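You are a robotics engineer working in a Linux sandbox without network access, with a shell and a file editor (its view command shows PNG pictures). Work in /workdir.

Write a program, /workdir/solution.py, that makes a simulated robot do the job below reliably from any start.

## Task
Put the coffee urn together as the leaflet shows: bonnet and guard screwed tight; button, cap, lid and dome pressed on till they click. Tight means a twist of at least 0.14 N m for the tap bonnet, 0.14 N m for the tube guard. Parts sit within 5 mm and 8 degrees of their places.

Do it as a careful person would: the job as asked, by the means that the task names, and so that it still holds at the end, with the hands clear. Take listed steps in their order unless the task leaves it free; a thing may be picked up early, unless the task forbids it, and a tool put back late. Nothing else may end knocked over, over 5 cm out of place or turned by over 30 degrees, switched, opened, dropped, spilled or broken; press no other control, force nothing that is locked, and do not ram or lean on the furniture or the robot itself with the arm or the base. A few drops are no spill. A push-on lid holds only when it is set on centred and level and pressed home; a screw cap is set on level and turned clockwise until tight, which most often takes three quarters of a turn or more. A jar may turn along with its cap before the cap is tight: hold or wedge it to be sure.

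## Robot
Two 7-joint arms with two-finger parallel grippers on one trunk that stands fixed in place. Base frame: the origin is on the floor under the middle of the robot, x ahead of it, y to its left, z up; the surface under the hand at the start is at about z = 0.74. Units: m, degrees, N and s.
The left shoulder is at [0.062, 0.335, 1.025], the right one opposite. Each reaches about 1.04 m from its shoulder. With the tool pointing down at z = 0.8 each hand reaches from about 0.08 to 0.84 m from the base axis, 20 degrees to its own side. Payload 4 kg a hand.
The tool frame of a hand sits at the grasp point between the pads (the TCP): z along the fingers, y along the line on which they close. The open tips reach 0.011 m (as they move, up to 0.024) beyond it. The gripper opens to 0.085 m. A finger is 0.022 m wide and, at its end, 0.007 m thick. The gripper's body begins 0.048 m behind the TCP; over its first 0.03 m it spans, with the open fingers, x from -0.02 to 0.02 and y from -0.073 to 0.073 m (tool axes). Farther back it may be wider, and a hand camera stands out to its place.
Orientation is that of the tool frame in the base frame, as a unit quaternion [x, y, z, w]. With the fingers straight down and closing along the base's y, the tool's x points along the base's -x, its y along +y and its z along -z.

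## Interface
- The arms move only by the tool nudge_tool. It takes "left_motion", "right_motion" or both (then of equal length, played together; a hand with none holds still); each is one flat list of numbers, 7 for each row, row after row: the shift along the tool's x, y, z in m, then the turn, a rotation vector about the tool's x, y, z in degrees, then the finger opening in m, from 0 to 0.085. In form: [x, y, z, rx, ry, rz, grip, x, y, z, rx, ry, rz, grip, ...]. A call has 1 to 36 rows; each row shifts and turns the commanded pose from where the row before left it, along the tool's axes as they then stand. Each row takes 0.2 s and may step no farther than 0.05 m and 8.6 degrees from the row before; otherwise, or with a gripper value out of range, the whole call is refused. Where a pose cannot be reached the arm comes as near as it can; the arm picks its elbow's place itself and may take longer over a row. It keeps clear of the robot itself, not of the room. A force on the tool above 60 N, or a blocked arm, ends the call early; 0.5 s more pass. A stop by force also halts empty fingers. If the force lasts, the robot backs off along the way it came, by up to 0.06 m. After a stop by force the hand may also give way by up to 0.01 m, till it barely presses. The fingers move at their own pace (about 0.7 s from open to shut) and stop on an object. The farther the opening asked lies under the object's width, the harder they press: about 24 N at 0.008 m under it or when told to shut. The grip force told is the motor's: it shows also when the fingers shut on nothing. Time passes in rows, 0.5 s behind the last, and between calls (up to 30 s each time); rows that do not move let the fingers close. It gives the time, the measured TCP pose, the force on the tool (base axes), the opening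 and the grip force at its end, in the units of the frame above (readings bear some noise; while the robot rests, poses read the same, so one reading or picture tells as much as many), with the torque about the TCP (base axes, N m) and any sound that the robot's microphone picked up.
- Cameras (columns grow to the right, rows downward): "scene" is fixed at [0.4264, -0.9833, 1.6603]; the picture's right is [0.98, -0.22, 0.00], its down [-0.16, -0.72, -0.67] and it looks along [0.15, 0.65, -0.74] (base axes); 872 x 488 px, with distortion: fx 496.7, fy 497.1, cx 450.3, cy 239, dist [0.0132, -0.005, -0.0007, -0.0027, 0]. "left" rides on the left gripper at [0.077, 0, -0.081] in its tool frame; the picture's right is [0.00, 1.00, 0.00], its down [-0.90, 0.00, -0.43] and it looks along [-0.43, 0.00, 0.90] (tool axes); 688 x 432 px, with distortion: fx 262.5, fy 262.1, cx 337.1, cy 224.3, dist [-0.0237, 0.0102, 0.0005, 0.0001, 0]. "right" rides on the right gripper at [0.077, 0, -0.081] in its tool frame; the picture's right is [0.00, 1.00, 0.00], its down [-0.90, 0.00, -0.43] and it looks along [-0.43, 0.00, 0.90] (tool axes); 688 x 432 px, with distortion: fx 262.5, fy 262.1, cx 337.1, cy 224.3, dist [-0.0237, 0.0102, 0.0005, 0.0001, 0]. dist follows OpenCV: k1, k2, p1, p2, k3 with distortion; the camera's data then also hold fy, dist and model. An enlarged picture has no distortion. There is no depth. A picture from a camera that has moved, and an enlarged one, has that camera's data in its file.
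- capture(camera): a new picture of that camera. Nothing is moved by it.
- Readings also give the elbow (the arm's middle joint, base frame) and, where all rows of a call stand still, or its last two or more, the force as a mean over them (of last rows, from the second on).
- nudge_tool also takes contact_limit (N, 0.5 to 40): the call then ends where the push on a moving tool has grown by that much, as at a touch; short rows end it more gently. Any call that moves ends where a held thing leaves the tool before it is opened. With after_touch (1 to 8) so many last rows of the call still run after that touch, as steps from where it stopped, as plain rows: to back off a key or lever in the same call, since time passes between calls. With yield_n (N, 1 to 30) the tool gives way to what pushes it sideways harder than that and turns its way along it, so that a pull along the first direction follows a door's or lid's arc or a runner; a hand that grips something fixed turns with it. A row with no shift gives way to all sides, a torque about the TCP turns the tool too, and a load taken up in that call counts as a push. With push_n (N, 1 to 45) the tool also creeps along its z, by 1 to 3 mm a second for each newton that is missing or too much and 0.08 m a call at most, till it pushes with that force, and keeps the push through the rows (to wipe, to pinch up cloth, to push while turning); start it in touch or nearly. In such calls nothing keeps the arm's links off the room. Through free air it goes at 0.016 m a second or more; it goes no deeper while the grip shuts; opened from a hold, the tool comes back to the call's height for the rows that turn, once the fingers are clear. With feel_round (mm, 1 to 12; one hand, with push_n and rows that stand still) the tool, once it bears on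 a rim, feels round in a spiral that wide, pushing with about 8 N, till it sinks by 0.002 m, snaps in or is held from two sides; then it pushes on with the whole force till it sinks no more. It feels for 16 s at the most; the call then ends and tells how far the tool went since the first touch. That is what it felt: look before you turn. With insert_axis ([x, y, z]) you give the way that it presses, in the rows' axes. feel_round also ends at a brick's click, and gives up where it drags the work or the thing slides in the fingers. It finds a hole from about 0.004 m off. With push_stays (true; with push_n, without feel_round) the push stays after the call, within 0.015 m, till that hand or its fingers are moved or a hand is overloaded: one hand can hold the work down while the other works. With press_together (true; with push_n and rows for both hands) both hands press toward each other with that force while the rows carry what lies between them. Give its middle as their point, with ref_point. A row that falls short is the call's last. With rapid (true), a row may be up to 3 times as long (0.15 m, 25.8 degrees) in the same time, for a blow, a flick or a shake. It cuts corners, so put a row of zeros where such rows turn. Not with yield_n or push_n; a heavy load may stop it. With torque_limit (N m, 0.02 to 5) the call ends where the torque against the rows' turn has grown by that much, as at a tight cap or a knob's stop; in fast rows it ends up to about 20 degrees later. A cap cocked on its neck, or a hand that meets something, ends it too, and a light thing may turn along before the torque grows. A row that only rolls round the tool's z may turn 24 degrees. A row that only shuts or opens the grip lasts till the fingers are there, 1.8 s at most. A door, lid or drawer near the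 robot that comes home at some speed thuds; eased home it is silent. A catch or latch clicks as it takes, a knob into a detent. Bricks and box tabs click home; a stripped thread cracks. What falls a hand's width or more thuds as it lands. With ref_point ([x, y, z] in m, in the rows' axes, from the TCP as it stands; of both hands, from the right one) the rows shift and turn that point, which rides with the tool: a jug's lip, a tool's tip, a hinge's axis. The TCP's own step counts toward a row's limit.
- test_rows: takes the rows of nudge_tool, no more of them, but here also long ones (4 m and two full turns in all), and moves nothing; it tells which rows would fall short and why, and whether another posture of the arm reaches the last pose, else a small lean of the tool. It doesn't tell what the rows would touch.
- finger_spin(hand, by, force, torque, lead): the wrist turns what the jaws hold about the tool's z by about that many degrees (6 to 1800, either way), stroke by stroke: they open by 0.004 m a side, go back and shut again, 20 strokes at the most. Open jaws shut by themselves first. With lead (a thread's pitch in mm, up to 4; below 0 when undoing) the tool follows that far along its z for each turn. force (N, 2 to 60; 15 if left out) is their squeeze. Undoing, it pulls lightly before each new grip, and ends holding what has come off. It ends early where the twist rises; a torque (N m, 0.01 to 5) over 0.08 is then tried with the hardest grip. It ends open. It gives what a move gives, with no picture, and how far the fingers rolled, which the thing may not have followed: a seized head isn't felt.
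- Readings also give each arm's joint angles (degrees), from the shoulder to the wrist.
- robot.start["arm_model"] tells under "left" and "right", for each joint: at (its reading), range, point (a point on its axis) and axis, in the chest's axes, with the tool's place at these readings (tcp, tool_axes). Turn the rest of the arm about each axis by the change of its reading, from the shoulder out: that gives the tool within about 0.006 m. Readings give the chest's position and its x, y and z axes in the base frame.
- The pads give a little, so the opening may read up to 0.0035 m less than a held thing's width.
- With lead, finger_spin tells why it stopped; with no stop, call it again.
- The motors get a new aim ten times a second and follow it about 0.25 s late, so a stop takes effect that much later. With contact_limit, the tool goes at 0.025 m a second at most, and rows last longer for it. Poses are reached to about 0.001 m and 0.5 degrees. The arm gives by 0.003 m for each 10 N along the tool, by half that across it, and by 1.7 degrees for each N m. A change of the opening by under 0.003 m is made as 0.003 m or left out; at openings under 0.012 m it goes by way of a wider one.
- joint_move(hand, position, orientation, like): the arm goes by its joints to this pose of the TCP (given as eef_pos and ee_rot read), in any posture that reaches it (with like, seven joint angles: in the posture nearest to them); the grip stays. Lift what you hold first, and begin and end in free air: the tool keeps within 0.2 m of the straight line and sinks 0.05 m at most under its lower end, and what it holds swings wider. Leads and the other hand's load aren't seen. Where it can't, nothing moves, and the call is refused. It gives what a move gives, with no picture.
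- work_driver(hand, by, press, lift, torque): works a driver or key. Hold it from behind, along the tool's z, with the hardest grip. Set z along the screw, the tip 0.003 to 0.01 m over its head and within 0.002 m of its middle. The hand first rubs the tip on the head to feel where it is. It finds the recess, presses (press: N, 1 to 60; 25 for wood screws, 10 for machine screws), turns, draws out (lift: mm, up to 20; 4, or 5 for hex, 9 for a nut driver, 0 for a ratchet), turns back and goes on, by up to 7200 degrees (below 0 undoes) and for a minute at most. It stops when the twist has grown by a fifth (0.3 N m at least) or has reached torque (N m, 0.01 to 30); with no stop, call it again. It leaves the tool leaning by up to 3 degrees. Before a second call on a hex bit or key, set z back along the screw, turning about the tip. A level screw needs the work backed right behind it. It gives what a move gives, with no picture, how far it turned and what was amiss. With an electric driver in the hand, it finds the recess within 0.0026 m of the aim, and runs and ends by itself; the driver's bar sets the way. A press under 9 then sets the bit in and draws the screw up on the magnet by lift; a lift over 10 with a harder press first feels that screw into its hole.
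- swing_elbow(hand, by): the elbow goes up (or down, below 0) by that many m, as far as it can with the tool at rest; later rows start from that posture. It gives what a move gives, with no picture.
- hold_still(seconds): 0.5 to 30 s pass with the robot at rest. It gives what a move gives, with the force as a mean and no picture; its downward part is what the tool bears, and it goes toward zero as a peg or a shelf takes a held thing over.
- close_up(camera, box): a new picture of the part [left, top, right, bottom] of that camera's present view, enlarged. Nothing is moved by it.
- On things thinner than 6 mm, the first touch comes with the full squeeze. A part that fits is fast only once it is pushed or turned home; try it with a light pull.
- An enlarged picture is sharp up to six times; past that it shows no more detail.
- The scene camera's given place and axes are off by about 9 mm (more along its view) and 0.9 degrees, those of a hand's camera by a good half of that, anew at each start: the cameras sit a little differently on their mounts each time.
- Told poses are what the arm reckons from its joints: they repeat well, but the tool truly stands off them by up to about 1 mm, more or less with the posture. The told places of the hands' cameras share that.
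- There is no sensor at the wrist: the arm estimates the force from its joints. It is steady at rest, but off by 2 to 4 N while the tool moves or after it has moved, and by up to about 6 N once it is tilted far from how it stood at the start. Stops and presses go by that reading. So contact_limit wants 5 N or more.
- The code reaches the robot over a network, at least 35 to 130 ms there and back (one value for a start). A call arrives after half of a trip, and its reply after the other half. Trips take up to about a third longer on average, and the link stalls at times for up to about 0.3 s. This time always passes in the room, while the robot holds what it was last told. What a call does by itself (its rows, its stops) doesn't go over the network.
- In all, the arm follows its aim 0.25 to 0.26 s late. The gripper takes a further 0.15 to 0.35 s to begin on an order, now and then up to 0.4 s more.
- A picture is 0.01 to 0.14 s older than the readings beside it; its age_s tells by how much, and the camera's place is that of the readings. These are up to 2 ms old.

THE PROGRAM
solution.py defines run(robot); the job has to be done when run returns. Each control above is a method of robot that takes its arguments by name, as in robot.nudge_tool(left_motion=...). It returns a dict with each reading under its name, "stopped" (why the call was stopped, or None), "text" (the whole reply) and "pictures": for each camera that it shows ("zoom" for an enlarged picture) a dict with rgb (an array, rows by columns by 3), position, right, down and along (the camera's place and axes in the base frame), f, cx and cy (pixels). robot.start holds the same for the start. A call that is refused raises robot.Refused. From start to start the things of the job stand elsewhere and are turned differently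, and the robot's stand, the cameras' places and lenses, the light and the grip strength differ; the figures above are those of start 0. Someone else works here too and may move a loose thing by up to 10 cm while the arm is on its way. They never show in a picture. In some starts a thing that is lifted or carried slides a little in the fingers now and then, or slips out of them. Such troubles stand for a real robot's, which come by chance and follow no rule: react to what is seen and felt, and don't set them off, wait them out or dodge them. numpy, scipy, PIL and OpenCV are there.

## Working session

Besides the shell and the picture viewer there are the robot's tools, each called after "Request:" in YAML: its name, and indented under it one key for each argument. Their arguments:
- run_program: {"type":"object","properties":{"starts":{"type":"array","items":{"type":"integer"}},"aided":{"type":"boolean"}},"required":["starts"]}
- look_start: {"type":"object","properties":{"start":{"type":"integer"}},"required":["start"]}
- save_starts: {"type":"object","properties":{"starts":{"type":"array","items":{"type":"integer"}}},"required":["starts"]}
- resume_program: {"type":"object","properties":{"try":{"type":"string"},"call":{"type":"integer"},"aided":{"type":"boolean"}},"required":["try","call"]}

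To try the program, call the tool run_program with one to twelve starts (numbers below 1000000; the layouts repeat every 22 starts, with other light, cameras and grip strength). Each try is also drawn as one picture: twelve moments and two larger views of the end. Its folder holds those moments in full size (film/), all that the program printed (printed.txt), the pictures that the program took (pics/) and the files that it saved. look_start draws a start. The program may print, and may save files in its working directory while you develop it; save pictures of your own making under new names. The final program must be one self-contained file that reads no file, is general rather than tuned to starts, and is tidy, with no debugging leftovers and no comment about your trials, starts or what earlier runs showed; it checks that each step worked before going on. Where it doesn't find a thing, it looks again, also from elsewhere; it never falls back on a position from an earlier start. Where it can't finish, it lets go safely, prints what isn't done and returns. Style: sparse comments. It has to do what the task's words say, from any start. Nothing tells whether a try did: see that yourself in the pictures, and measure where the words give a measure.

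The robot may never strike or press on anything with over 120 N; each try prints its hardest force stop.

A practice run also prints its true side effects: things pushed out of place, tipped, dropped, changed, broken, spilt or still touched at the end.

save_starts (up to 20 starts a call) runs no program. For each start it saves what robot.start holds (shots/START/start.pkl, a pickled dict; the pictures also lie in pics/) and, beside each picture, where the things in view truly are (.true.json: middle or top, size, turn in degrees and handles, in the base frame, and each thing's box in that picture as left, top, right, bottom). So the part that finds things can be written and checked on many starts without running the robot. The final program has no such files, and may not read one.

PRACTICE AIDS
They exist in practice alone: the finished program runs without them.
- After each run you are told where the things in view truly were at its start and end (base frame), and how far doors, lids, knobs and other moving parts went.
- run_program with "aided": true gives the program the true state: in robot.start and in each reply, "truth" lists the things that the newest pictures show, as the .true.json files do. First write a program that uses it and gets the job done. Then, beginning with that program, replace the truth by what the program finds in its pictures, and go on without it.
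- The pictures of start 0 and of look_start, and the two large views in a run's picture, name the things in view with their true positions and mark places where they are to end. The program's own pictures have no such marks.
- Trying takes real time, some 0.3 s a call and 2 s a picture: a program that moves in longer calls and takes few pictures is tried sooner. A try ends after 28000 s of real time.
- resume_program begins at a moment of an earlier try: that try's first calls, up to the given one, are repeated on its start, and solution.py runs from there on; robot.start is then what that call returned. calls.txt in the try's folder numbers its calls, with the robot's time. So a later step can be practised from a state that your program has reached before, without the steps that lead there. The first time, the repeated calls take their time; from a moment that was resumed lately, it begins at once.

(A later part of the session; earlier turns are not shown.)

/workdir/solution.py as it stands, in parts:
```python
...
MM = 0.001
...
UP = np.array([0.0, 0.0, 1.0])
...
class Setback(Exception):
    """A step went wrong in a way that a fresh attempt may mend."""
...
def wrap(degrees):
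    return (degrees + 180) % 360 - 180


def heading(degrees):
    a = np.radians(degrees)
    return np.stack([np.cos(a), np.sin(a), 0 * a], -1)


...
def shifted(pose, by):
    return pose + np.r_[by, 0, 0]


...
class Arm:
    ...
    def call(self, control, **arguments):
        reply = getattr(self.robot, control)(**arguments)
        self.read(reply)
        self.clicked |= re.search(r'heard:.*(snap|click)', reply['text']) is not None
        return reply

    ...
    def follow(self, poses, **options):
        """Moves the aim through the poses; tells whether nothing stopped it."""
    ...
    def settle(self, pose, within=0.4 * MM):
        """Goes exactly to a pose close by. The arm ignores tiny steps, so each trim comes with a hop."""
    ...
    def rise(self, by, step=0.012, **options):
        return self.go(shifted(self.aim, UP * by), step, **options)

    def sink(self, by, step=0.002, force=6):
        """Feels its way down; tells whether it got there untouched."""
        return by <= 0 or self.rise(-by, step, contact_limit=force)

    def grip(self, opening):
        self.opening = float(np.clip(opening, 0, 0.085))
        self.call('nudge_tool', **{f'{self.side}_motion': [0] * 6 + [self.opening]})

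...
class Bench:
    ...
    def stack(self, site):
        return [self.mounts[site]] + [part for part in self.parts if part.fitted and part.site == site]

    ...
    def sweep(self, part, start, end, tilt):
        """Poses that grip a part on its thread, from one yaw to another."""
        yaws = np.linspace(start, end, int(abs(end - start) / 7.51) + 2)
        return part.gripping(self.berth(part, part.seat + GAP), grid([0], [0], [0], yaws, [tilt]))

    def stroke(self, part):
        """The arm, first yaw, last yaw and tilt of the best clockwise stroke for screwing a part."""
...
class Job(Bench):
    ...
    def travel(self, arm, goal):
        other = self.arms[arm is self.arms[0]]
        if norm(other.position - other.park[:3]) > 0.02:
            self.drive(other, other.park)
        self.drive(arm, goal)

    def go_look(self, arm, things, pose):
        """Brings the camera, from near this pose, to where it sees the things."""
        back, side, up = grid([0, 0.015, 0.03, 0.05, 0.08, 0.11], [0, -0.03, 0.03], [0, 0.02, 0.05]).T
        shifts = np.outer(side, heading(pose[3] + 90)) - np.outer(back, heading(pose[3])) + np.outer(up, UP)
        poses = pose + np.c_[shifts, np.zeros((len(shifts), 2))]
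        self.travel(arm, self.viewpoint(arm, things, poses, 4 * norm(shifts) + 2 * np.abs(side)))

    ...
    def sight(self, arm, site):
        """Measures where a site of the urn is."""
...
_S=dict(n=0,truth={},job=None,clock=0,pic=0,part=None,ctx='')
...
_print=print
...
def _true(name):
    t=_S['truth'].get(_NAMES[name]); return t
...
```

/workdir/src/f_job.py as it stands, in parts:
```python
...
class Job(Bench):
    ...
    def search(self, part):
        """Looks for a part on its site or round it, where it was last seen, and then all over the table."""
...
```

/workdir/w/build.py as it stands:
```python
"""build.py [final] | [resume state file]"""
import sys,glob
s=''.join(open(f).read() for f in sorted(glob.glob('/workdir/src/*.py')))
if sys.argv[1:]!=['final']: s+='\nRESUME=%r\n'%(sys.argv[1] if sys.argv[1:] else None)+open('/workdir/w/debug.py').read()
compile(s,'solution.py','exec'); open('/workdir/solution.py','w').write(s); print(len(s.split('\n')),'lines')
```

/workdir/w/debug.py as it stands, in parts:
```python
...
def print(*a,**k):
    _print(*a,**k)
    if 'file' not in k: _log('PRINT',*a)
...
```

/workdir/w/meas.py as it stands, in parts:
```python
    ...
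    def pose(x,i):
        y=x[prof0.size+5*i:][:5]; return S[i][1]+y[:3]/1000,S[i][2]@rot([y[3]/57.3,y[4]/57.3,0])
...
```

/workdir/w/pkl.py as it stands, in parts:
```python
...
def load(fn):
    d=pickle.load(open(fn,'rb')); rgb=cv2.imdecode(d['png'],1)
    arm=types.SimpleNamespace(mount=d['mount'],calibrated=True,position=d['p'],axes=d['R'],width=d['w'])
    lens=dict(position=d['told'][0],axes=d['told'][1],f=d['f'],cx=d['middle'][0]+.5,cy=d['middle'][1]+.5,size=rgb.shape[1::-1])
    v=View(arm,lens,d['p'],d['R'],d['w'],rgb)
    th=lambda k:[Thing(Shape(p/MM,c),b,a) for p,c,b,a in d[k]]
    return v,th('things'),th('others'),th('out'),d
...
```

```bash
cd /workdir && ls; ls w | tr '\n' ' '; ls runs | sed 's/_start.*//' | uniq -c | tr '\n' ' '; awk '/> tighten guard/{f=1} f{print} /< install/{if(f) exit}' runs/027_start52/log.txt | cut -c1-170 | tail -32
```

```text
pics
runs
shots
solution.py
src
start0
w
base.py build.py cal.py col.py debug.py dev.py ed.py exp.py fake.py fits.py ins.py lay.py leaf.png leaf.py lg.sh m1.png m2.png m3.png m4.npy meas.py meas2.py mont.py o1.txt o2.txt o_after.txt o_before.txt opt.py ortho.py pk.py pkl.py plan_view.py press.py quals.py sc0.png sc12.png sc16.png sc4.png sc8.png seat.py shapes.py slips.py src_022 src_024 sv.py t17.py t_disc.py t_edge.py t_empty.py t_fall.py t_leaf.py t_leaf2.py t_leaf3.py t_load.py t_loc.py t_ov.py t_room.py t_route.py t_sight.py t_survey.py t_tap.py t_tight.py t_tight2.py t_tight3.py t_wide.py t_z.py tight_1.pkl tight_2.pkl tq.py twist.py v1.png vis.py       1 002       1 003       1 004       1 005       1 006       1 007       1 008       1 009       1 010       8 011       1 012       1 013       1 014       3 015       1 016       1 017       1 018       7 019       1 020       8 021       8 022       8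 023       8 024       8 025       8 026       8 027 313 t525     . r  1  [560.2 -71.  192.4] [-92.1   4.8] F [-1.6  0.1  1.6] Tz-0.10 T7-0.12 w31.7   
314 t530     . r  25  [560.3 -72.6 194.1] [95.3  5.2] F [-0.8  0.5  0.6] Tz-0.12 T7-0.11 w31.7  q8,41,-30 
315 t532     . r  1  [560.4 -72.7 194.2] [95.3  5.2] F [-1.5 -0.1  1.2] Tz-0.14 T7-0.13 w22.0   
316 t535     . r  15 t0.4 [559.4 -71.7 193.6] [-17.    4.7] F [ 0.4  0.2 -0.3] Tz-0.12 T7-0.12 w22.0   
317 t536     . r  1  [559.4 -71.7 193.6] [-17.    4.7] F [ 0.6 -0.1 -0.3] Tz-0.09 T7-0.09 w31.9   
318 t538     . r  4  [559.7 -71.5 194.9] [6.5 4.8] F [ 0.7 -0.4  1.4] Tz-0.03 T7-0.04 w31.9   
319 t539     . r  1  [559.7 -71.7 194.9] [6.5 4.8] F [-0.1  0.3  1.1] Tz-0.06 T7-0.06 w21.6   
320 t541     . r  4 t0.4 [559.9 -71.6 194.7] [-23.2   4.8] F [-1.2  1.6  3.7] Tz0.06 T7+0.08 w21.1   
321 t542     . r  1  [559.6 -71.8 193.5] [-23.3   4.8] F [-0.9  0.2  0.8] Tz-0.16 T7-0.16 w32.3   
322 t543     . r  4  [559.4 -71.3 195.1] [6.5 4.8] F [-0.6  0.7  0.1] Tz-0.08 T7-0.07 w32.3   
323 t545     . r  1  [559.5 -71.5 195. ] [6.4 4.8] F [-1.2  0.9  1.4] Tz-0.08 T7-0.07 w21.1   
324 t546     . r  4 t0.4 [559.4 -71.2 194.6] [-23.3   5. ] F [-1.  -0.6  4.6] Tz0.07 T7+0.05 w22.0   
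325 t548     . r  1  [559.2 -71.5 193.8] [-23.8   5. ] F [0.2 0.3 0.6] Tz-0.15 T7-0.15 w31.9   
326 t549     . r  4  [559.1 -71.8 194.6] [6.5 5.1] F [ 0.1  1.6 -0.1] Tz-0.12 T7-0.09 w31.9   
327 t550     . r  1  [559.2 -71.8 194.5] [6.5 5.1] F [0.3 1.3 0.1] Tz-0.11 T7-0.09 w22.0   
328 t552     . r  4 t0.4 [559.5 -71.3 194.6] [-23.3   4.9] F [-0.3  0.6  1.4] Tz0.04 T7+0.04 w22.0   
329 t554     . r  1  [559.4 -71.3 194.6] [-23.5   4.9] F [ 0.7 -0.2  1.7] Tz-0.05 T7-0.04 w31.9   
330 t555     . r  4  [559.5 -72.3 194.9] [6.5 5.2] F [-2.1  0.8 -0.1] Tz-0.13 T7-0.12 w31.9   
331 t556     . r  1  [559.4 -72.  195.1] [6.6 5.2] F [-1.5  0.8  0.2] Tz-0.17 T7-0.16 w22.0   
332 t558     . r  4 t0.4 [559.5 -71.5 194.6] [-23.6   5.1] F [-1.4  1.3  1.2] Tz0.01 T7+0.02 w22.0   
333 t559     . r  1  [559.5 -71.8 194.4] [-23.6   5.1] F [-1.6  0.9  0.4] Tz-0.04 T7-0.03 w31.9   
334 t560     . r  1  [559.5 -71.7 194.5] [-23.6   5.1] F [-1.6  1.   0.4] Tz-0.05 T7-0.04 w31.9   
335 t561     . r  3  [559.1 -71.7 223.1] [-23.6   5.1] F [-0.1 -0.2  0. ] Tz-0.11 T7-0.11 w31.9   
336 t562     . r  1  [558.5 -72.7 224.5] [-23.6   5.1] F [0.3 0.6 0. ] Tz-0.19 T7-0.18 w31.9   
336 t562 > sight right socket
337 t562   fit fits/039_guard_sight q0.50 shift [0.3 1.  0.8] turn 0.0
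337 t562 < sight urn err [1.2 0.2] -0.5 cpu0.2
337 t562 > inspect right guard 
338 t563     . r  1  [557.9 -73.8 230.9] [-23.6   5.2] F [-0.6  1.3 -0.8] Tz-0.23 T7-0.21 w31.9   
339 t563   fit fits/040_guard_inspect q0.57 shift [-0.1 -0.1  1.1] turn 0.0
339 t563 < inspect err [1.  1.2 1.1] tilt 0.0/0 cpu0.1
339 t563 < install STATE 339 cpu17.3
```

```bash
cd /workdir && cat w/twist.py | head -60; echo ------; head -c 2500 w/exp.py; ls -la runs | head -30
```

```text
import re,sys
for fn in sys.argv[1:]:
    on=None
    for l in open(fn+'/log.txt'):
        m=re.search(r'> tighten (\w+)',l)
        if m: on=m.group(1); out=[]; prev=None
        if not on: continue
        if '< install' in l or 'PRINT' in l: print(fn[9:],on[:4],' '.join(out),'FAIL'*('PRINT' in l)); on=None; continue
        m=re.search(r'GAUGE \w+ (\S+)',l)
        if m: out.append('[%.1f]'%float(m.group(1)))
        m=re.search(r'< sight urn err \[(.*)\] (\S+)',l)
        m=re.search(r' \. .*?\[(.*?)\] \[(.*?)\] F',l)
        if m:
            yaw=float(m.group(2).split()[0])
            if re.search(r' t0\.\d+ \[',l): out.append('%.0f%s'%(prev-yaw,'*'*('torque grew' in l)))
            prev=yaw
------

def _screw(arm, part, sweep):
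    helix, angles, turned = sweep.copy(), sweep[0, 3] - sweep[:, 3], 0
    helix[:, 2] -= THREAD_PITCH * angles / 360 + 0.7 * MM * np.minimum(angles / 15, 1)
    arm.settle(sweep[0], 0.6 * MM); n=0
    while turned < 1700 and n<22:
        n+=1
        arm.grip(part.width - 0.009)
        before = arm.aim[3]
        if not arm.follow(helix[:-1][helix[:-1, 3] < before - 0.1], torque_limit=0.3):
            arm.go(np.array([np.interp(sweep[0, 3] - arm.aim[3] + 7, angles, column) for column in helix.T]))
        turned = turned + before - arm.aim[3]
        arm.grip(part.width + 0.010)
        if arm.aim[3] < helix[-3, 3]:
            arm.follow(sweep[sweep[:, 3] > arm.aim[3] + 0.1][::-1])
            arm.settle(sweep[0], 1.2 * MM)
    return True
Job.screw=staticmethod(_screw)
_inst=Job.install
def _i(j,p):
    _inst(j,p)
    if p.name=='guard': raise Setback('enough')
Job.install=_i
total 368
drwxr-xr-x 92 agent agent 4096 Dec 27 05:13 .
drwxr-xr-x  8 agent agent 4096 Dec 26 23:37 ..
drwxr-xr-x  4 agent agent 4096 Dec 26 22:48 002_start0
drwxr-xr-x  4 agent agent 4096 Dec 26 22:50 003_start0
drwxr-xr-x  4 agent agent 4096 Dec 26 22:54 004_start4
drwxr-xr-x  4 agent agent 4096 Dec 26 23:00 005_start4
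drwxr-xr-x  4 agent agent 4096 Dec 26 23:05 006_start4
drwxr-xr-x  4 agent agent 4096 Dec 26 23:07 007_start4
drwxr-xr-x  4 agent agent 4096 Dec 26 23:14 008_start4
drwxr-xr-x  3 agent agent 4096 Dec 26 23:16 009_start4
drwxr-xr-x  3 agent agent 4096 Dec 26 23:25 010_start4
drwxr-xr-x  4 agent agent 4096 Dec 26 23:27 011_start0
drwxr-xr-x  4 agent agent 4096 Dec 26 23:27 011_start1
drwxr-xr-x  4 agent agent 4096 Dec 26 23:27 011_start13
drwxr-xr-x  4 agent agent 4096 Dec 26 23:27 011_start14
drwxr-xr-x  4 agent agent 4096 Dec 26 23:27 011_start17
drwxr-xr-x  4 agent agent 4096 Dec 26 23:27 011_start19
drwxr-xr-x  4 agent agent 4096 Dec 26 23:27 011_start5
drwxr-xr-x  4 agent agent 4096 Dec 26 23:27 011_start9
drwxr-xr-x  5 agent agent 4096 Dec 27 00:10 012_start4
drwxr-xr-x  5 agent agent 4096 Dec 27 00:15 013_start4
drwxr-xr-x  4 agent agent 4096 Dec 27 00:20 014_start4
drwxr-xr-x  5 agent agent 4096 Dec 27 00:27 015_start0
drwxr-xr-x  5 agent agent 4096 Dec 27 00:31 015_start4
drwxr-xr-x  5 agent agent 4096 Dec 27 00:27 015_start9
drwxr-xr-x  5 agent agent 4096 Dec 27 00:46 016_start4
drwxr-xr-x  5 agent agent 4096 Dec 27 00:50 017_start4
drwxr-xr-x  5 agent agent 4096 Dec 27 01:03 018_start4
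drwxr-xr-x  5 agent agent 4096 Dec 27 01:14 019_start0
```

```bash
cd /workdir && for r in 006 007 008 009 010 012 013 014 016 017 018 020; do echo == $r $(ls -d runs/${r}_* | head -1); head -c 700 runs/${r}_*/printed.txt | cut -c1-200 | head -8; done
```

```text
== 006 runs/006_start4
Traceback (most recent call last):
  File "solution.py", line 64, in run
    A.go([0.48,-0.38,z],yaw,tilt); A.snap('c%d'%k); A.snap('cz%d'%k,T['guard cap']); A.snap('cg%d'%k,T['tube guard'],0.055); k+=1
                                                                                     ~~~~~~^^^^^^^^^^^^^^^^^^^^^^^^^^^^^^^^
== 007 runs/007_start4
== 008 runs/008_start4
tap plunger
   over bottom 107.8 [ 0.4609 -0.0509] F [ 1.1 -0.5  1.6] T [ 0.03 -0.06  0.13] w 0.0069 t 19.3
   NOTE stopped in row 16 (right hand): the force on the tool changed by as much as was asked
   touch bottom 79.2 [ 0.4608 -0.0503] F [ 1.8 -0.3  4.3] T [0.05 0.34 0.06] w 0.0069 t 23.3
       [('tap plunger', [0.461, -0.051, 0.843], 0)]
tap bonnet
   over bottom 137.4 [ 0.4605 -0.0516] F [ 1.5 -0.5  1.7] T [ 0.04 -0.03 -0.17] w 0.0327 t 39.5
   NOTE stopped in row 20 (right hand): the force on the tool changed by as much as was asked
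== 009 runs/009_start4
start yaw 90 bottom 102.2 [ 0.4602 -0.0514] F [-0.2  0.3  1.2] T [-0.13 -0.14 -0.09] w 0.0327 [(0.842, -90.0), (0.85, -96.0)]
turn yaw 50 bottom 99.5 [ 0.4603 -0.0516] F [ 1.  -0.8  3.1] T [ 0.07  0.12 -0.01] w 0.0327 [(0.842, -90.0), (0.847, -136.0)]
turn yaw 10 bottom 99.3 [ 0.4605 -0.052 ] F [ 1.8 -1.1  1.1] T [ 0.22  0.02 -0.09] w 0.0327 [(0.842, -90.0), (0.847, -176.0)]
turn yaw -30 bottom 99.2 [ 0.4605 -0.0522] F [ 1.5 -2.6  1.9] T [-0.34 -0.08  0.  ] w 0.0327 [(0.842, -90.0), (0.847, 144.0)]
open yaw -30 bottom 98.2 [ 0.4601 -0.0509] F [ 2.1 -0.7  2.5] T [ 0.07  0.14 -0.08] w 0.0422 [(0.842, -90.0), (0.847, 143.0)]
shut yaw 90 bottom 98.8 [ 0.4602 -0.0512] F [ 0.7 -1.6  0.5] T [ 0.15 
== 010 runs/010_start4
start t 95 yaw -90 bottom 99.7 F [ 1.8 -0.4  1.2] T [-0.01 -0.02 -0.06] w 0.0485 0.0 [(0.842, -90.0), (0.845, -97.0)]
   NOTE fingers rolled: 582.0
   NOTE strokes: 5
   NOTE stopped: the twist at the wrist rose to the torque asked for
spin t 154 yaw -106 bottom 98.4 F [-0.2 -0.6  1.5] T [-0.03 -0.28 -0.13] w 0.0492 0.0 [(0.842, -90.0), (0.843, 6.0)]
shut t 161 yaw 90 bottom 95.9 F [ 1.2 -1.   1.6] T [ 0.09 -0.05 -0.08] w 0.0327 19.1 [(0.842, -90.0), (0.843, 6.0)]
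turn t 162 yaw 86 bottom 95.9 F [1.5 0.8 2.8] T [-0.17  0.01 -0.02] w 0.0323 19.4 [(0.842, -90.0), (0.843, 6.0)]
turn t 163 yaw 82 bottom 95.8 F [-0.1 -2.7  1.4] T [0.21 0.02 0.  ] w 0.032 17.4 [(0.842, -90.0), (0.843, 6.0)]
== 012 runs/012_start4
calls 0, robot time 0, cpu 1, mem 96 MB
Traceback (most recent call last):
  File "solution.py", line 1432, in run
    try: _run(robot)
== 013 runs/013_start4
Trying again: the bonnet does not come tight.
Trying again: the urn is not where it was.
Trying again: the urn is not where it was.
Trying again: the urn is not where it was.
Trying again: the urn is not where it was.
Trying again: the urn is not where it was.
Trying again: the urn is not where it was.
Trying again: the urn is not where it was.
== 014 runs/014_start4
random dir mean [-0.16  0.14 -0.06  0.23 -0.14 -0.18] sd [0.23 0.28 0.31 0.07 0.14 0.19]
  creep mean [0.01 0.12 0.09 0.02 0.02 0.  ] sd [0.25 0.15 0.16 0.04 0.05 0.  ]
down5 mean [-0.21 -0.02 -0.06  0.18 -0.17 -0.  ] sd [0.3  0.24 0.37 0.06 0.07 0.  ]
diag mean [-0.11  0.01 -0.06  0.23 -0.15 -0.07] sd [0.31 0.41 0.33 0.14 0.09 0.05]
diag hold mean [-0.61 -0.01 -0.14  0.23 -0.06 -0.11] sd [0.2  0.3  0.12 0.19 0.1  0.09]
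down slow mean [-0.53  0.01 -0.01  0.18 -0.09 -0.01] sd [0.26 0.21 0.12 0.19 0.15 0.1 ]
dither mean [-0.34  0.44  0.26  0.18 -0.05 -0.05] sd [0.29 0.51 0.25 0.12 0.16 0.12]
ramp x [-0.5 -0.5 -0.5  0.4  0.4  0.7  1.8  0.7  0.8  0.8  0.8 -0.2 -0.1 -0.1 -0.1 -1.1 -1.  -1. ]
== 016 runs/016_start4
Trying again: the hand has no room to fit the sleeve.
Not done: the hand has no room to fit the sleeve.
calls 41, robot time 718, cpu 3, mem 135 MB
== 017 runs/017_start4
Trying again: the sleeve slipped out of the fingers.
Trying again: the sleeve is not where it was.
Trying again: the sleeve is not where it was.
Trying again: the sleeve is not where it was.
Trying again: the sleeve is not where it was.
Trying again: the sleeve is not where it was.
Trying again: the sleeve is not where it was.
Trying again: the sleeve is not where it was.
== 018 runs/018_start4
The urn is together.
calls 190, robot time 915, cpu 12, mem 151 MB
== 020 runs/020_start3
Stopping: enough.
Not done: cap, stem, sleeve, basket, spreader, lid, dome.
calls 321, robot time 679, cpu 14, mem 152 MB
```

```bash
cd /workdir && cat runs/010_start4/printed.txt | cut -c1-170 | sed -n 1,60p; grep -n "GAUGE" -r runs/019*/log.txt runs/020*/log.txt 2>/dev/null | head -5
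```

```text
start t 95 yaw -90 bottom 99.7 F [ 1.8 -0.4  1.2] T [-0.01 -0.02 -0.06] w 0.0485 0.0 [(0.842, -90.0), (0.845, -97.0)]
   NOTE fingers rolled: 582.0
   NOTE strokes: 5
   NOTE stopped: the twist at the wrist rose to the torque asked for
spin t 154 yaw -106 bottom 98.4 F [-0.2 -0.6  1.5] T [-0.03 -0.28 -0.13] w 0.0492 0.0 [(0.842, -90.0), (0.843, 6.0)]
shut t 161 yaw 90 bottom 95.9 F [ 1.2 -1.   1.6] T [ 0.09 -0.05 -0.08] w 0.0327 19.1 [(0.842, -90.0), (0.843, 6.0)]
turn t 162 yaw 86 bottom 95.9 F [1.5 0.8 2.8] T [-0.17  0.01 -0.02] w 0.0323 19.4 [(0.842, -90.0), (0.843, 6.0)]
turn t 163 yaw 82 bottom 95.8 F [-0.1 -2.7  1.4] T [0.21 0.02 0.  ] w 0.032 17.4 [(0.842, -90.0), (0.843, 6.0)]
   NOTE stopped in row 1 (right hand): the held thing left the tool; the commanded pose is now the measured one
turn t 165 yaw 78 bottom 96.1 F [0.  0.  0.7] T [ 0.17  0.3  -0.05] w 0.032 1.9 [(0.842, -90.0), (0.843, 3.0)]
turn t 167 yaw 74 bottom 96.5 F [-1.9  0.9  1.8] T [ 0.03  0.05 -0.01] w 0.0323 40.3 [(0.842, -90.0), (0.843, 3.0)]
turn t 168 yaw 71 bottom 96.2 F [-0.8  2.9  2.7] T [ 0.14 -0.08  0.75] w 0.0323 40.5 [(0.842, -92.0), (0.843, 1.0)]
turn t 169 yaw 65 bottom 96.3 F [-1.7  3.5  1.8] T [0.05 0.07 0.25] w 0.0327 22.1 [(0.842, -91.0), (0.843, 2.0)]
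turn t 170 yaw 62 bottom 96.2 F [-4.3  2.   3.1] T [0.07 0.31 0.16] w 0.0327 20.4 [(0.842, -91.0), (0.843, 2.0)]
turn t 171 yaw 58 bottom 96.2 F [-7.1 -0.8  4.2] T [0.04 0.13 0.19] w 0.0327 20.2 [(0.842, -91.0), (0.843, 2.0)]
turn t 172 yaw 54 bottom 95.9 F [-8.9  2.2  5.8] T [-0.27  0.15  0.09] w 0.0327 20.0 [(0.842, -91.0), (0.843, 2.0)]
turn t 173 yaw 50 bottom 95.7 F [-8.2  1.2  4.1] T [0.04 0.15 0.02] w 0.0327 19.4 [(0.842, -91.0), (0.843, 2.0)]
turn t 174 yaw 46 bottom 95.4 F [-7.1  2.3  2.6] T [-0.11  0.04  0.36] w 0.0323 17.8 [(0.843, -91.0), (0.843, 2.0)]
turn t 174 yaw 42 bottom 95.4 F [-6.9  2.4  4.2] T [-0.07  0.16  0.3 ] w 0.0323 18.3 [(0.843, -91.0), (0.843, 1.0)]
turn t 175 yaw 38 bottom 95.8 F [-5.4  3.5  0.6] T [-0.05 -0.14  0.28] w 0.0327 18.0 [(0.843, -91.0), (0.843, 2.0)]
turn t 176 yaw 34 bottom 95.8 F [-4.4  4.8  1.3] T [-0.16 -0.08  0.2 ] w 0.0327 20.0 [(0.843, -91.0), (0.843, 2.0)]
turn t 177 yaw 30 bottom 95.6 F [-1.2  2.5  0.7] T [0.08 0.16 0.21] w 0.0327 20.5 [(0.843, -91.0), (0.843, 2.0)]
turn t 178 yaw 26 bottom 96.4 F [1.9 1.1 1.1] T [-0.09  0.04  0.16] w 0.0327 19.0 [(0.843, -91.0), (0.844, 2.0)]
turn t 179 yaw 22 bottom 96.3 F [ 3.4  1.3 -1.4] T [-0.05 -0.03  0.08] w 0.0327 19.8 [(0.843, -91.0), (0.844, 2.0)]
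turn t 180 yaw 18 bottom 95.9 F [ 2.9 -0.5 -0.7] T [ 0.1  -0.12  0.1 ] w 0.0327 19.2 [(0.843, -91.0), (0.843, 2.0)]
turn t 181 yaw 14 bottom 97.6 F [-1.6 -0.6  1.4] T [ 0.   -0.13  0.09] w 0.0327 18.9 [(0.843, -91.0), (0.844, 2.0)]
turn t 182 yaw 10 bottom 96.2 F [-3.   0.8  1.8] T [ 0.16 -0.04  0.14] w 0.0327 19.8 [(0.843, -91.0), (0.844, 2.0)]
turn t 182 yaw 6 bottom 95.5 F [-1.9  1.   1. ] T [ 0.16 -0.02  0.23] w 0.0327 18.9 [(0.843, -91.0), (0.843, 2.0)]
turn t 183 yaw 2 bottom 95.9 F [-0.2  1.2  1.5] T [0.11 0.31 0.04] w 0.0327 19.7 [(0.843, -91.0), (0.843, 2.0)]
turn t 184 yaw -2 bottom 95.6 F [1.5 0.9 0.2] T [-0.01  0.18  0.04] w 0.0327 19.2 [(0.843, -90.0), (0.843, 3.0)]
turn t 185 yaw -6 bottom 95.8 F [ 4.3 -0.6  2.6] T [0.16 0.33 0.13] w 0.0323 19.2 [(0.843, -91.0), (0.843, 2.0)]
turn t 187 yaw -10 bottom 96.0 F [2.7 2.4 1.3] T [0.02 0.15 0.51] w 0.0327 40.7 [(0.843, -91.0), (0.843, 2.0)]
turn t 188 yaw -13 bottom 96.0 F [-0.2  4.1  1.6] T [ 0.02 -0.28  0.7 ] w 0.0327 40.9 [(0.842, -91.0), (0.843, 2.0)]
turn t 189 yaw -17 bottom 96.2 F [-0.6  2.4  1.4] T [ 0.26 -0.02  0.66] w 0.0327 41.1 [(0.843, -91.0), (0.843, 2.0)]
turn t 190 yaw -21 bottom 96.1 F [0.7 3.  0.1] T [-0.06  0.19  0.63] w 0.0327 41.1 [(0.843, -90.0), (0.843, 2.0)]
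turn t 191 yaw -25 bottom 96.3 F [0.9 0.8 1.4] T [-0.16  0.19  0.47] w 0.0327 41.2 [(0.842, -90.0), (0.843, 2.0)]
turn t 192 yaw -30 bottom 96.0 F [4.5 1.4 2.1] T [-0.07  0.16  0.48] w 0.0327 41.7 [(0.842, -91.0), (0.843, 2.0)]
turn t 193 yaw -34 bottom 96.1 F [3.  3.8 1.7] T [ 0.05 -0.01  0.44] w 0.0327 40.4 [(0.842, -91.0), (0.843, 2.0)]
turn t 194 yaw -38 bottom 96.1 F [2.4 3.1 3.5] T [0.33 0.1  0.3 ] w 0.0323 40.4 [(0.842, -90.0), (0.843, 3.0)]
turn t 195 yaw -41 bottom 96.0 F [0.2 2.9 3.9] T [0.03 0.11 0.51] w 0.0323 39.8 [(0.842, -90.0), (0.843, 3.0)]
turn t 196 yaw -45 bottom 96.1 F [0.3 4.6 2.8] T [ 0.1  -0.23  0.69] w 0.0323 39.8 [(0.843, -91.0), (0.843, 2.0)]
```

```bash
cd /workdir && ls runs/010_start4; tail -40 runs/010_start4/solution.py | cut -c1-220; sed -n 60,100p runs/010_start4/printed.txt | cut -c1-170; grep -o "finger_force.*" -r runs/027_start52/calls.txt | head -3; sed -n 318,322p runs/027_start52/calls.txt | cut -c1-300
```

```text
calls.txt
film
film.png
printed.txt
solution.py
        y=np.degrees(np.arctan2(s.R[0,1],-s.R[1,1])); s.yaw=yaw+(y-yaw+180)%360-180; s.tilt=np.degrees(np.arctan2(s.R[2,0],-s.R[2,2]))
        s.notes(r)
        return r
    def notes(s,r):
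        for l in r['text'].split('\n'):
            if not l.startswith(('left_','right_','chest','clock')) and 'joints allow' not in l: print('   NOTE',l.replace('; the commanded pose now lies on the row\'s line, as far along as the tool got',''))
    def grip(s,g):
        s.g=g
        r=s.r.nudge_tool(**{s.side+'_motion':[0,0,0,0,0,0,g]}); s.read(r); s.notes(r); return r
    def snap(s,name,target=None,half=0.03):
        if target is None: r=s.r.capture(camera=s.side); pic=r['pictures'][s.side]
        else:
            R=s.R; c=s.p+R@CAM; d=R.T@(np.array(target)-c)
            x,y,z=d[1],-0.9026*d[0]-0.4305*d[2],-0.4305*d[0]+0.9026*d[2]
            k=s.r.start['pictures'][s.side]
            u,v=k['cx']+k['f']*x/z,k['cy']+k['f']*y/z; h=min(216,max(36,k['f']*half/z)); u=np.clip(u,h*688/432,688-h*688/432); v=np.clip(v,h,432-h)
            r=s.r.close_up(camera=s.side,box=[max(0,u-h*688/432),max(0,v-h),min(688,u+h*688/432),min(432,v+h)]); pic=r['pictures']['zoom']
        pickle.dump(dict(pic=pic,p=s.p,R=s.R,w=s.w,truth=r.get('truth')),open(name+'.pkl','wb'))
        return r
    def look(s,target,dist,yaw,tilt=0,off=0):
        R=frame(yaw,tilt)
        a=np.radians(25.5+off)
        c=np.array(target)-R@np.array([-np.sin(a),0,np.cos(a)])*dist
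        return s.go(c-R@CAM,yaw,tilt)
def run(robot):
    A=Arm(robot,'right'); A.g=0.042
    def st(tag):
        tr=[(t['centre'][2],t['yaw']) for t in A.last.get('truth',[]) if t['name'] in('tap bonnet','urn body')]
        print('%s t %.0f yaw %.0f bottom %.1f'%(tag,A.last['clock'],A.yaw,(A.p[2]-0.0235-0.003-0.74)*1000),'F',A.F,'T',A.T,'w',A.w,A.last['right_finger_force'],tr)
    st('start')
    for i in range(3):
        r=robot.finger_spin(hand='right',by=720,lead=1.5,torque=0.2); A.read(r); A.notes(r); A.__init__(type('R',(),{'start':r}),'right'); A.r=robot; st('spin')
        if 'twist' in r['text'] or 'tight' in r['text']: break
    A.g=0.042; p=np.array([A.p[0],A.p[1],0.74+0.096+0.0265]); A.go(p,yaw=90); A.grip(0.031); st('shut')
    for i in range(24):
        A.go(p,yaw=90-4*(i+1)); st('turn')
    A.grip(0.02)
    for i in range(10):
        A.go(p,yaw=A.yaw-4); st('turn')
    A.grip(0.042); A.go(p+[0,0,0.06])
318 537.7 s nudge_tool
319 539.4 s nudge_tool
320 540.9 s nudge_tool
321 542.0 s nudge_tool
322 543.4 s nudge_tool
```

```bash
cd /workdir && cat > w/exp_tq.py <<'EOF'

def _exp(j):
    part=j.parts[4]; arm,start,end,tilt=j.stroke(part); robot=arm.robot
    def st(tag,r=None):
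        arm.call('capture',camera=arm.side); t=_true(part.name); u=_S['truth']['urn body']
        r=arm.call('hold_still',seconds=0.5)
        _print(tag,'yaw %.1f'%arm.pose[3],'T7 %+.2f'%(-arm.torque@arm.axes[:,2]),'grip',r[arm.side+'_finger_force'],'part-urn',wrap(t['yaw']-u['yaw']),t['centre'][2],'urn',u['yaw'])
    arm.opening=part.width+0.012
    j.go_look(arm,j.stack(part.site),shifted(j.sweep(part,start,end,0)[0],UP*0.04)); j.sight(arm,part.site)
    y0=j.yaw+180+15; y0=start+wrap(y0-start)
    if not end<y0<start: y0=start+wrap(y0+180-start)
    _print(start,end,y0)
    above=shifted(j.sweep(part,y0,y0-30,0)[0],UP*0.03); j.travel(arm,above); arm.settle(above); arm.sink(0.03,0.005); st('start')
    for rep in range(2):
        arm.follow(j.sweep(part,arm.aim[3],y0,0)[1:]); arm.grip(part.width-0.009); st('shut')
        for k in range(6):
            arm.follow(j.sweep(part,arm.aim[3],arm.aim[3]-5,0)[1:]); _print('   cw T7 %+.2f'%(-arm.torque@arm.axes[:,2]))
        st('turned'); arm.grip(part.width+0.010); st('open')
    arm.follow(j.sweep(part,arm.aim[3],y0,0)[1:])
    for k in range(6):
        arm.follow(j.sweep(part,arm.aim[3],arm.aim[3]-5,0)[1:]); _print('   free cw T7 %+.2f'%(-arm.torque@arm.axes[:,2]))
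    def spin(by,tq):
        r=arm.call('finger_spin',hand=arm.side,by=by,torque=tq,lead=1.5*np.sign(by)); arm.aim,arm.aim_axes=arm.pose,arm.axes
        _print('spin',by,tq,[l for l in r['text'].split('\n') if not l.startswith(('left_','right_','chest','clock','truth'))]); st('  after')
    for tq in (0.14,0.25,0.4): spin(30,tq)
    for tq in (0.06,0.1,0.14,0.2,0.3): spin(-20,tq)
    for tq in (0.05,0.1,0.14,0.2,0.3,0.5): spin(120,tq)
    raise Setback('enough')
_in=Job.install
def _i(j,p): _exp(j)
Job.install=_i
EOF
python3 w/build.py /workdir/runs/027_start52/state_339.pkl && cat w/exp_tq.py >> solution.py
```

```text
1815 lines
```

Request:
resume_program:
  try: "027_start52"
  call: 339
  aided: true

```text
start 52: the program crashed; ended at 578 s after 13 calls; force stops 0; side effects: none; picture: runs/028_start52/film.png
truly, at the start (base frame, m): urn body middle [0.623, -0.081, 0.842], turned -98.0 degrees; tap plunger middle [0.494, 0.108, 0.765], turned 49.0 degrees; sight tube middle [0.607, -0.352, 0.787], turned -92.0 degrees; pump stem middle [0.782, -0.393, 0.804], turned 174.0 degrees; spacer sleeve middle [0.588, -0.449, 0.75], turned -82.0 degrees; coffee basket middle [0.715, 0.138, 0.76], turned 104.0 degrees; spreader plate middle [0.801, 0.346, 0.749], turned -133.0 degrees; tap bonnet middle [0.547, -0.303, 0.747], turned -88.0 degrees; tap button middle [0.695, -0.49, 0.749], turned 148.0 degrees; tube guard middle [0.712, -0.313, 0.752], turned 27.0 degrees; guard cap middle [0.435, -0.12, 0.747], turned -23.0 degrees; urn lid middle [0.474, 0.322, 0.76], turned 130.0 degrees; lid dome middle [0.426, 0.064, 0.754], turned -39.0 degrees; tube holder middle [0.607, -0.352, 0.751], turned -92.0 degrees
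truly, at the end (base frame, m): urn body middle [0.618, -0.081, 0.842], turned -99.0 degrees; sight tube middle [0.561, -0.071, 0.878], turned -101.0 degrees; pump stem middle [0.782, -0.393, 0.804], turned 174.0 degrees; spacer sleeve middle [0.59, -0.449, 0.75], turned -81.0 degrees; coffee basket middle [0.715, 0.138, 0.76], turned 104.0 degrees; spreader plate middle [0.801, 0.346, 0.749], turned -133.0 degrees; tap bonnet middle [0.501, -0.062, 0.843], turned -69.0 degrees; tap button middle [0.501, -0.062, 0.867], turned -161.0 degrees; tube guard middle [0.56, -0.072, 0.88], turned -77.0 degrees; guard cap middle [0.435, -0.12, 0.747], turned -23.0 degrees; urn lid middle [0.474, 0.322, 0.76], turned 130.0 degrees; lid dome middle [0.426, 0.064, 0.754], turned -39.0 degrees; tube holder middle [0.607, -0.352, 0.751], turned -92.0 degrees
95.41074732852917 -92.08925267147083 5.999301652754411
calls 13, robot time 578, cpu 1, mem 145 MB
Traceback (most recent call last):
  File "solution.py", line 1812, in run
    try: _run(_Robot(robot))
         ~~~~^^^^^^^^^^^^^^^
  File "solution.py", line 1686, in run
    job.install(part)
    ~~~~~~~~~~~^^^^^^
  File "solution.py", line 1810, in <lambda>
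    j.install=lambda p: setattr(p,'done',True) if any(p is q for q in done) else inst(p)
                                                                                 ~~~~^^^
  File "solution.py", line 1844, in _i
    def _i(j,p): _exp(j)
                 ~~~~^^^
  File "solution.py", line 1827, in _exp
    above=shifted(j.sweep(part,y0,y0-30,0)[0],UP*0.03); j.travel(arm,above); arm.settle(above); arm.sink(0.03,0.005); st('start')
                                                                                                                      ~~^^^^^^^^^
  File "solution.py", line 1819, in st
    arm.call('capture',camera=arm.side); t=_true(part.name); u=_S['truth']['urn body']
    ~~~~~~~~^^^^^^^^^^^^^^^^^^^^^^^^^^^
  File "solution.py", line 1723, in _c
    r=_call(self,control,**kw)
  File "solution.py", line 792, in call
    self.read(reply)
    ~~~~~~~~~^^^^^^^
  File "solution.py", line 797, in read
    self.position, self.force, self.torque, self.elbow, self.width, self.joints = (
    ^^^^^^^^^^^^^^^^^^^^^^^^^^^^^^^^^^^^^^^^^^^^^^^^^^^^^^^^^^^^^^^^^^^^^^^^^^^
  File "solution.py", line 798, in <genexpr>
    np.array(reply[f'{self.side}_{name}'])
             ~~~~~^^^^^^^^^^^^^^^^^^^^^^^
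KeyError: 'right_eef_pos'
```

```bash
cd /workdir && sed -i "s/arm.call('capture',camera=arm.side);/robot.capture(camera=arm.side);/" w/exp_tq.py && python3 w/build.py /workdir/runs/027_start52/state_339.pkl && cat w/exp_tq.py >> solution.py
```

```text
1815 lines
```

Request:
resume_program:
  try: "027_start52"
  call: 339
  aided: true

```text
start 52: the program ran to its end; ended at 803 s after 97 calls; force stops 0; side effects: none; picture: runs/029_start52/film.png
truly, at the start (base frame, m): urn body middle [0.623, -0.081, 0.842], turned -98.0 degrees; tap plunger middle [0.494, 0.108, 0.765], turned 49.0 degrees; sight tube middle [0.607, -0.352, 0.787], turned -92.0 degrees; pump stem middle [0.782, -0.393, 0.804], turned 174.0 degrees; spacer sleeve middle [0.588, -0.449, 0.75], turned -82.0 degrees; coffee basket middle [0.715, 0.138, 0.76], turned 104.0 degrees; spreader plate middle [0.801, 0.346, 0.749], turned -133.0 degrees; tap bonnet middle [0.547, -0.303, 0.747], turned -88.0 degrees; tap button middle [0.695, -0.49, 0.749], turned 148.0 degrees; tube guard middle [0.712, -0.313, 0.752], turned 27.0 degrees; guard cap middle [0.435, -0.12, 0.747], turned -23.0 degrees; urn lid middle [0.474, 0.322, 0.76], turned 130.0 degrees; lid dome middle [0.426, 0.064, 0.754], turned -39.0 degrees; tube holder middle [0.607, -0.352, 0.751], turned -92.0 degrees
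truly, at the end (base frame, m): urn body middle [0.614, -0.08, 0.842], turned -97.0 degrees; sight tube middle [0.556, -0.074, 0.878], turned -99.0 degrees; pump stem middle [0.782, -0.393, 0.804], turned 174.0 degrees; spacer sleeve middle [0.59, -0.449, 0.75], turned -81.0 degrees; coffee basket middle [0.715, 0.138, 0.76], turned 104.0 degrees; spreader plate middle [0.801, 0.346, 0.749], turned -133.0 degrees; tap bonnet middle [0.496, -0.067, 0.843], turned -66.0 degrees; tap button middle [0.496, -0.067, 0.867], turned -152.0 degrees; tube guard middle [0.556, -0.073, 0.88], turned -75.0 degrees; guard cap middle [0.435, -0.12, 0.747], turned -23.0 degrees; urn lid middle [0.474, 0.322, 0.76], turned 130.0 degrees; lid dome middle [0.426, 0.064, 0.754], turned -39.0 degrees; tube holder middle [0.607, -0.352, 0.751], turned -92.0 degrees
.10
   free cw T7 -0.01
   free cw T7 -0.10
   free cw T7 -0.10
   free cw T7 -0.14
   free cw T7 -0.09
spin 30 0.14 ['fingers rolled: 1.0', 'strokes: 2', 'stopped: the twist at the wrist rose to the torque asked for']
  after yaw -30.6 T7 -0.11 grip 0.1 part-urn 22.0 0.88 urn -99.0
spin 30 0.25 ['fingers rolled: 1.0', 'strokes: 2', 'stopped: the twist at the wrist rose to the torque asked for']
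  after yaw -35.1 T7 -0.11 grip 0.1 part-urn 22.0 0.88 urn -99.0
spin 30 0.4 ['fingers rolled: 30.0', 'strokes: 1']
  after yaw -64.8 T7 -0.22 grip 0.1 part-urn 22.0 0.88 urn -99.0
spin -20 0.06 ['fingers rolled: 0.0', 'strokes: 2', 'stopped: the twist at the wrist rose to the torque asked for']
  after yaw -64.2 T7 -0.05 grip 0.0 part-urn 22.0 0.88 urn -99.0
spin -20 0.1 ['fingers rolled: 0.0', 'strokes: 2', 'stopped: the twist at the wrist rose to the torque asked for']
  after yaw -63.9 T7 -0.09 grip 0.2 part-urn 22.0 0.88 urn -99.0
spin -20 0.14 ['fingers rolled: 0.0', 'strokes: 2', 'stopped: the twist at the wrist rose to the torque asked for']
  after yaw -62.4 T7 -0.06 grip 0.0 part-urn 23.0 0.88 urn -99.0
spin -20 0.2 ['fingers rolled: -2.0', 'strokes: 2', 'stopped: the twist at the wrist rose to the torque asked for']
  after yaw -59.7 T7 -0.16 grip 0.1 part-urn 25.0 0.88 urn -99.0
spin -20 0.3 ['fingers rolled: -20.0', 'strokes: 1']
  after yaw -39.5 T7 -0.05 grip 0.1 part-urn 43.0 0.88 urn -99.0
spin 120 0.05 ['fingers rolled: 0.0', 'strokes: 2', 'stopped: the twist at the wrist rose to the torque asked for']
  after yaw -40.5 T7 -0.10 grip 0.0 part-urn 41.0 0.88 urn -99.0
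spin 120 0.1 ['fingers rolled: 2.0', 'strokes: 2', 'stopped: the twist at the wrist rose to the torque asked for']
  after yaw -42.5 T7 -0.18 grip 0.1 part-urn 39.0 0.88 urn -99.0
spin 120 0.14 ['fingers rolled: 2.0', 'strokes: 2', 'stopped: the twist at the wrist rose to the torque asked for']
  after yaw -48.0 T7 -0.05 grip 0.0 part-urn 35.0 0.88 urn -99.0
spin 120 0.2 ['fingers rolled: 1.0', 'strokes: 2', 'stopped: the twist at the wrist rose to the torque asked for']
  after yaw -55.5 T7 -0.13 grip 0.1 part-urn 27.0 0.88 urn -99.0
spin 120 0.3 ['fingers rolled: 120.0', 'strokes: 4']
  after yaw -62.9 T7 -0.13 grip 0.1 part-urn 21.0 0.88 urn -99.0
spin 120 0.5 ['fingers rolled: 120.0', 'strokes: 3']
  after yaw -62.3 T7 -0.12 grip 0.1 part-urn 21.0 0.88 urn -101.0
Stopping: enough.
Not done: cap, stem, sleeve, basket, spreader, lid, dome.
calls 97, robot time 803, cpu 1, mem 145 MB
```

```bash
cd /workdir && head -32 runs/029_start52/printed.txt
```

```text
95.41074732852917 -92.08925267147083 6.0854497769726095
start yaw 6.1 T7 +0.09 grip 0.1 part-urn 22.0 0.88 urn -99.0
shut yaw 6.1 T7 +0.07 grip 27.9 part-urn 22.0 0.88 urn -99.0
   cw T7 +0.17
   cw T7 +0.26
   cw T7 +0.31
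   cw T7 +0.13
   cw T7 +0.05
   cw T7 +0.07
turned yaw -23.5 T7 +0.07 grip 28.9 part-urn 21.0 0.88 urn -99.0
open yaw -24.0 T7 -0.13 grip 0.0 part-urn 22.0 0.88 urn -99.0
shut yaw 6.3 T7 -0.13 grip 23.4 part-urn 21.0 0.88 urn -99.0
   cw T7 -0.04
   cw T7 +0.08
   cw T7 +0.17
   cw T7 +0.13
   cw T7 +0.04
   cw T7 +0.01
turned yaw -23.5 T7 -0.02 grip 28.4 part-urn 21.0 0.88 urn -99.0
open yaw -23.5 T7 -0.08 grip 0.0 part-urn 21.0 0.88 urn -99.0
   free cw T7 -0.10
   free cw T7 -0.01
   free cw T7 -0.10
   free cw T7 -0.10
   free cw T7 -0.14
   free cw T7 -0.09
spin 30 0.14 ['fingers rolled: 1.0', 'strokes: 2', 'stopped: the twist at the wrist rose to the torque asked for']
  after yaw -30.6 T7 -0.11 grip 0.1 part-urn 22.0 0.88 urn -99.0
spin 30 0.25 ['fingers rolled: 1.0', 'strokes: 2', 'stopped: the twist at the wrist rose to the torque asked for']
  after yaw -35.1 T7 -0.11 grip 0.1 part-urn 22.0 0.88 urn -99.0
spin 30 0.4 ['fingers rolled: 30.0', 'strokes: 1']
  after yaw -64.8 T7 -0.22 grip 0.1 part-urn 22.0 0.88 urn -99.0
```

```bash
cd /workdir && cat > w/tq2.py <<'EOF'
import sys,glob,re,pickle,numpy as np
wrap=lambda d:(d+180)%360-180
L={'bonne':[],'guard':[]};Sx={'bonne':[],'guard':[]}
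for f in sorted(sum([glob.glob('/workdir/runs/%s_*/log.txt'%a) for a in sys.argv[1:]],[])):
    out=[];cur=None;pend=None
    for l in open(f):
        if '> tighten' in l: cur=[l.split()[4][:5]]; out.append(cur)
        elif '> inspect' in l: cur=None
        elif cur is not None and 'T7' in l:
            t=float(re.search(r'T7([-+.\d]+)',l).group(1))
            if pend:
                d=pend[0]-t; (Sx if pend[1]<=4 else L)[cur[0]].append(d); cur.append('%s%.0f%s'%('' if pend[1]<=4 else 'L',100*d,pend[2])); pend=None
            if ' t0.4' in l: pend=(t,int(re.search(r'\. [lr]  (\d+)',l).group(1)),'S'*('torque grew' in l))
    s=''
    for n,N in (('bonnet','tap bonnet'),('guard','tube guard')):
        fs=sorted(glob.glob(f[:-7]+'fits/*_%s_inspect.pkl'%n))
        if len(fs)>1:
            y=[pickle.load(open(x,'rb'))['truth'] for x in (fs[0],fs[-1])]; y=[t[N]['yaw']-t['urn body']['yaw'] for t in y]; s+=' %+d'%wrap(y[1]-y[0])
    print(f.split('/')[-2],s,'|',' | '.join(' '.join(c[-6:]) for c in out))
for k in L: print(k,'long %.3f +- %.3f'%(np.mean(L[k]),np.std(L[k])),'short %.3f +- %.3f'%(np.mean(Sx[k]),np.std(Sx[k])))
EOF
python3 w/tq2.py 024 025 026 027
```

```text
024_start25  +0 +0 | L-5 L-1 16 -14S -2S -13S | L1 L0 15 9 0 -6S
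024_start27  +0 +0 | L2 L2 23 -20S -4S -2S | L3 L-4 16 21 22 30
024_start28  -1 -1 | L-6 L2 21 35 39 4S | L-14 L8 13 23 15 10
024_start29  +1 -1 | L14 L3 14 -8S 9S -22S | L-7 L8 13 24 28 10
024_start30  +0 +0 | L0 L3 15 -8S 4S -3S | L1 L10 3 -24S 38 21
024_start33  +1 +0 | L1 L5 11 -18S -12S -23S | L-3 L2 0 23 23 21
024_start34  +5 +1 | L-3 L3 18 -20S -10S -32S | L5 L-13 24 18 20 24
024_start36  -2 | L13 L-5 -12S -1S -14S -14S | bonne 1S -9S -1S -5S
025_start29  +0 +0 | L3 L11 30 -2S -7S -14S | L-8 L-8 11 26 2S 39
025_start31  +1 +1 | L-4 L1 40 -1S -20S -1S | L5 L3 32 39 19 0S
025_start32  +1 +0 | L-1 L-2 -6 3S 10S -5S | L-1 L-7 11 11 -8S 11 | guard | guard -5S 15 16 -16S
025_start35  +6 +0 | L-14 L14 -9S -14S -23S -19S | L-7 L-2 44 14 -9S -9S
025_start36  +1 +0 | L16 L-1 5S 8S -3S -21S | bonne | bonne | bonne | bonne | bonne -3S 0S -8S -26S | bonne 4S -1S -9S 0S | L-1 L17 21 -11S 8 -18S
025_start37  +0 +0 | L-5 L0 35 -24S -7S -8S | L2 L5 22 -4S 11 9
025_start38  +0 +4 | L-4 L2 35 -2S -10S -6S | L1 L-2 17 34 -14S -18S
025_start39  +1 +0 | L3 -7 -9 29 25 22 | L5 L9 20 -2S 8 12
026_start40  | 
026_start41  +0 +1 | L4 L5 38 -1S -7S -5S | L4 L2 24 5 7 -6S
026_start44  +1 +0 | L-11 -3 -15S -2S 6S -7S | L10 L-10 2 14 -1S -2
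026_start45  +0 +0 | L1 L1 22 2 -2S 2S | L-5 L3 7 27 19 24
026_start46  +4 +0 | L8 L-1 21 -21S -6S -9S | L-8 L-2 6S 40 -18S -13S
026_start47  +0 +0 | L-1 L-3 20 -20S -21S 3S | L4 L4 24 -6S -6S -7S
026_start48  +1 +1 | L8 L-7 4S 2S -1S 1S | L3 L7 -1 -9S -23S -2S
026_start49  +0 +0 | L-2 L0 20 -13 10S -8 | L1 L-3 -13 -8 17 -6
027_start40  +1 -1 | L7 L-3 3 -11S -4S 0S | L2 L1 22 32 29 27
027_start49  +1 +0 | L-7 L6 25 -11S 5S 1S | L-1 L-2 -6 13 7 8
027_start50  +1 +0 | L0 L-1 -20S -10S -15S -4S | L-3 L-12 19 14 17 -20S
027_start51  +0 -1 | L2 L3 20 -9S 2S 0S | L1 L-2 20 29 21 -3S
027_start52  +0 +1 | L0 L1 16 -17S -5S -13S | L-3 L-3 24 20 8 5
027_start53  +0 +0 | L8 L10 25 -10S 2S -6S | L7 L0 26 6 -10S 13
027_start54  +1 +5 | L-3 L-4 4 -10S 2S -11S | L5 L5 22 -7 -17S -25S
027_start55  +1 +0 | L2 L3 26 -21S -20S -15S | L-1 L-5 7 -16S -7S 16
bonne long 0.016 +- 0.061 short -0.011 +- 0.151
guard long 0.006 +- 0.058 short 0.094 +- 0.156
```

```bash
cd /workdir && cat > w/exp_tq2.py <<'EOF'

def _exp(j):
    part=j.parts[4]; arm,start,end,tilt=j.stroke(part); robot=arm.robot
    arm.opening=part.width+0.012
    j.go_look(arm,j.stack(part.site),shifted(j.sweep(part,start,end,tilt)[0],UP*0.04)); j.sight(arm,part.site)
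    yaws=np.linspace(start-15,end+15,40); across=yaws[np.abs(heading(yaws)@heading(j.yaw)).argmax()]
    _print(start,end,tilt,across)
    above=shifted(j.sweep(part,across+15,end,tilt)[0],UP*0.03); j.travel(arm,above); arm.settle(above); arm.sink(0.03,0.005)
    for lim in (0.2,0.25,0.3):
      for shut in (1,0):
        s=''
        for k in range(8):
            poses=j.sweep(part,arm.aim[3],across+15,tilt); arm.follow(poses[1:]); arm.settle(poses[-1],MM)
            arm.grip(part.width-0.009 if shut else part.width+0.013)
            poses=j.sweep(part,across+15,across-15,tilt)[1:]; poses[:,2]-=0.7*MM
            ok=arm.follow(poses,torque_limit=lim); t=arm.torque[2]; y=across+15-arm.aim[3]
            arm.grip(part.width+0.010); s+=' %s%.0f(%.0f)'%('-' if ok else 'S',y,100*(t-arm.torque[2]))
        _print(lim,'shut' if shut else 'free',s)
    arm.rise(0.04)
    raise Setback('enough')
_in=Job.install
def _i(j,p): _exp(j)
Job.install=_i
EOF
grep STATE runs/027_start49/log.txt | cut -c1-60 | head -7; python3 w/build.py /workdir/runs/027_start52/state_339.pkl && cat w/exp_tq2.py >> solution.py
```

```text
34 t41 < survey STATE 34 urn err [ 0.1 -1.3] 1.0 area [ 340.
57 t89 < install STATE 57 cpu1.6
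151 t257 < install STATE 151 cpu2.7
180 t292 < install STATE 180 cpu1.4
205 t324 < install STATE 205 cpu1.4
335 t545 < install STATE 335 cpu8.6
367 t584 < install STATE 367 cpu2.1
1815 lines
```

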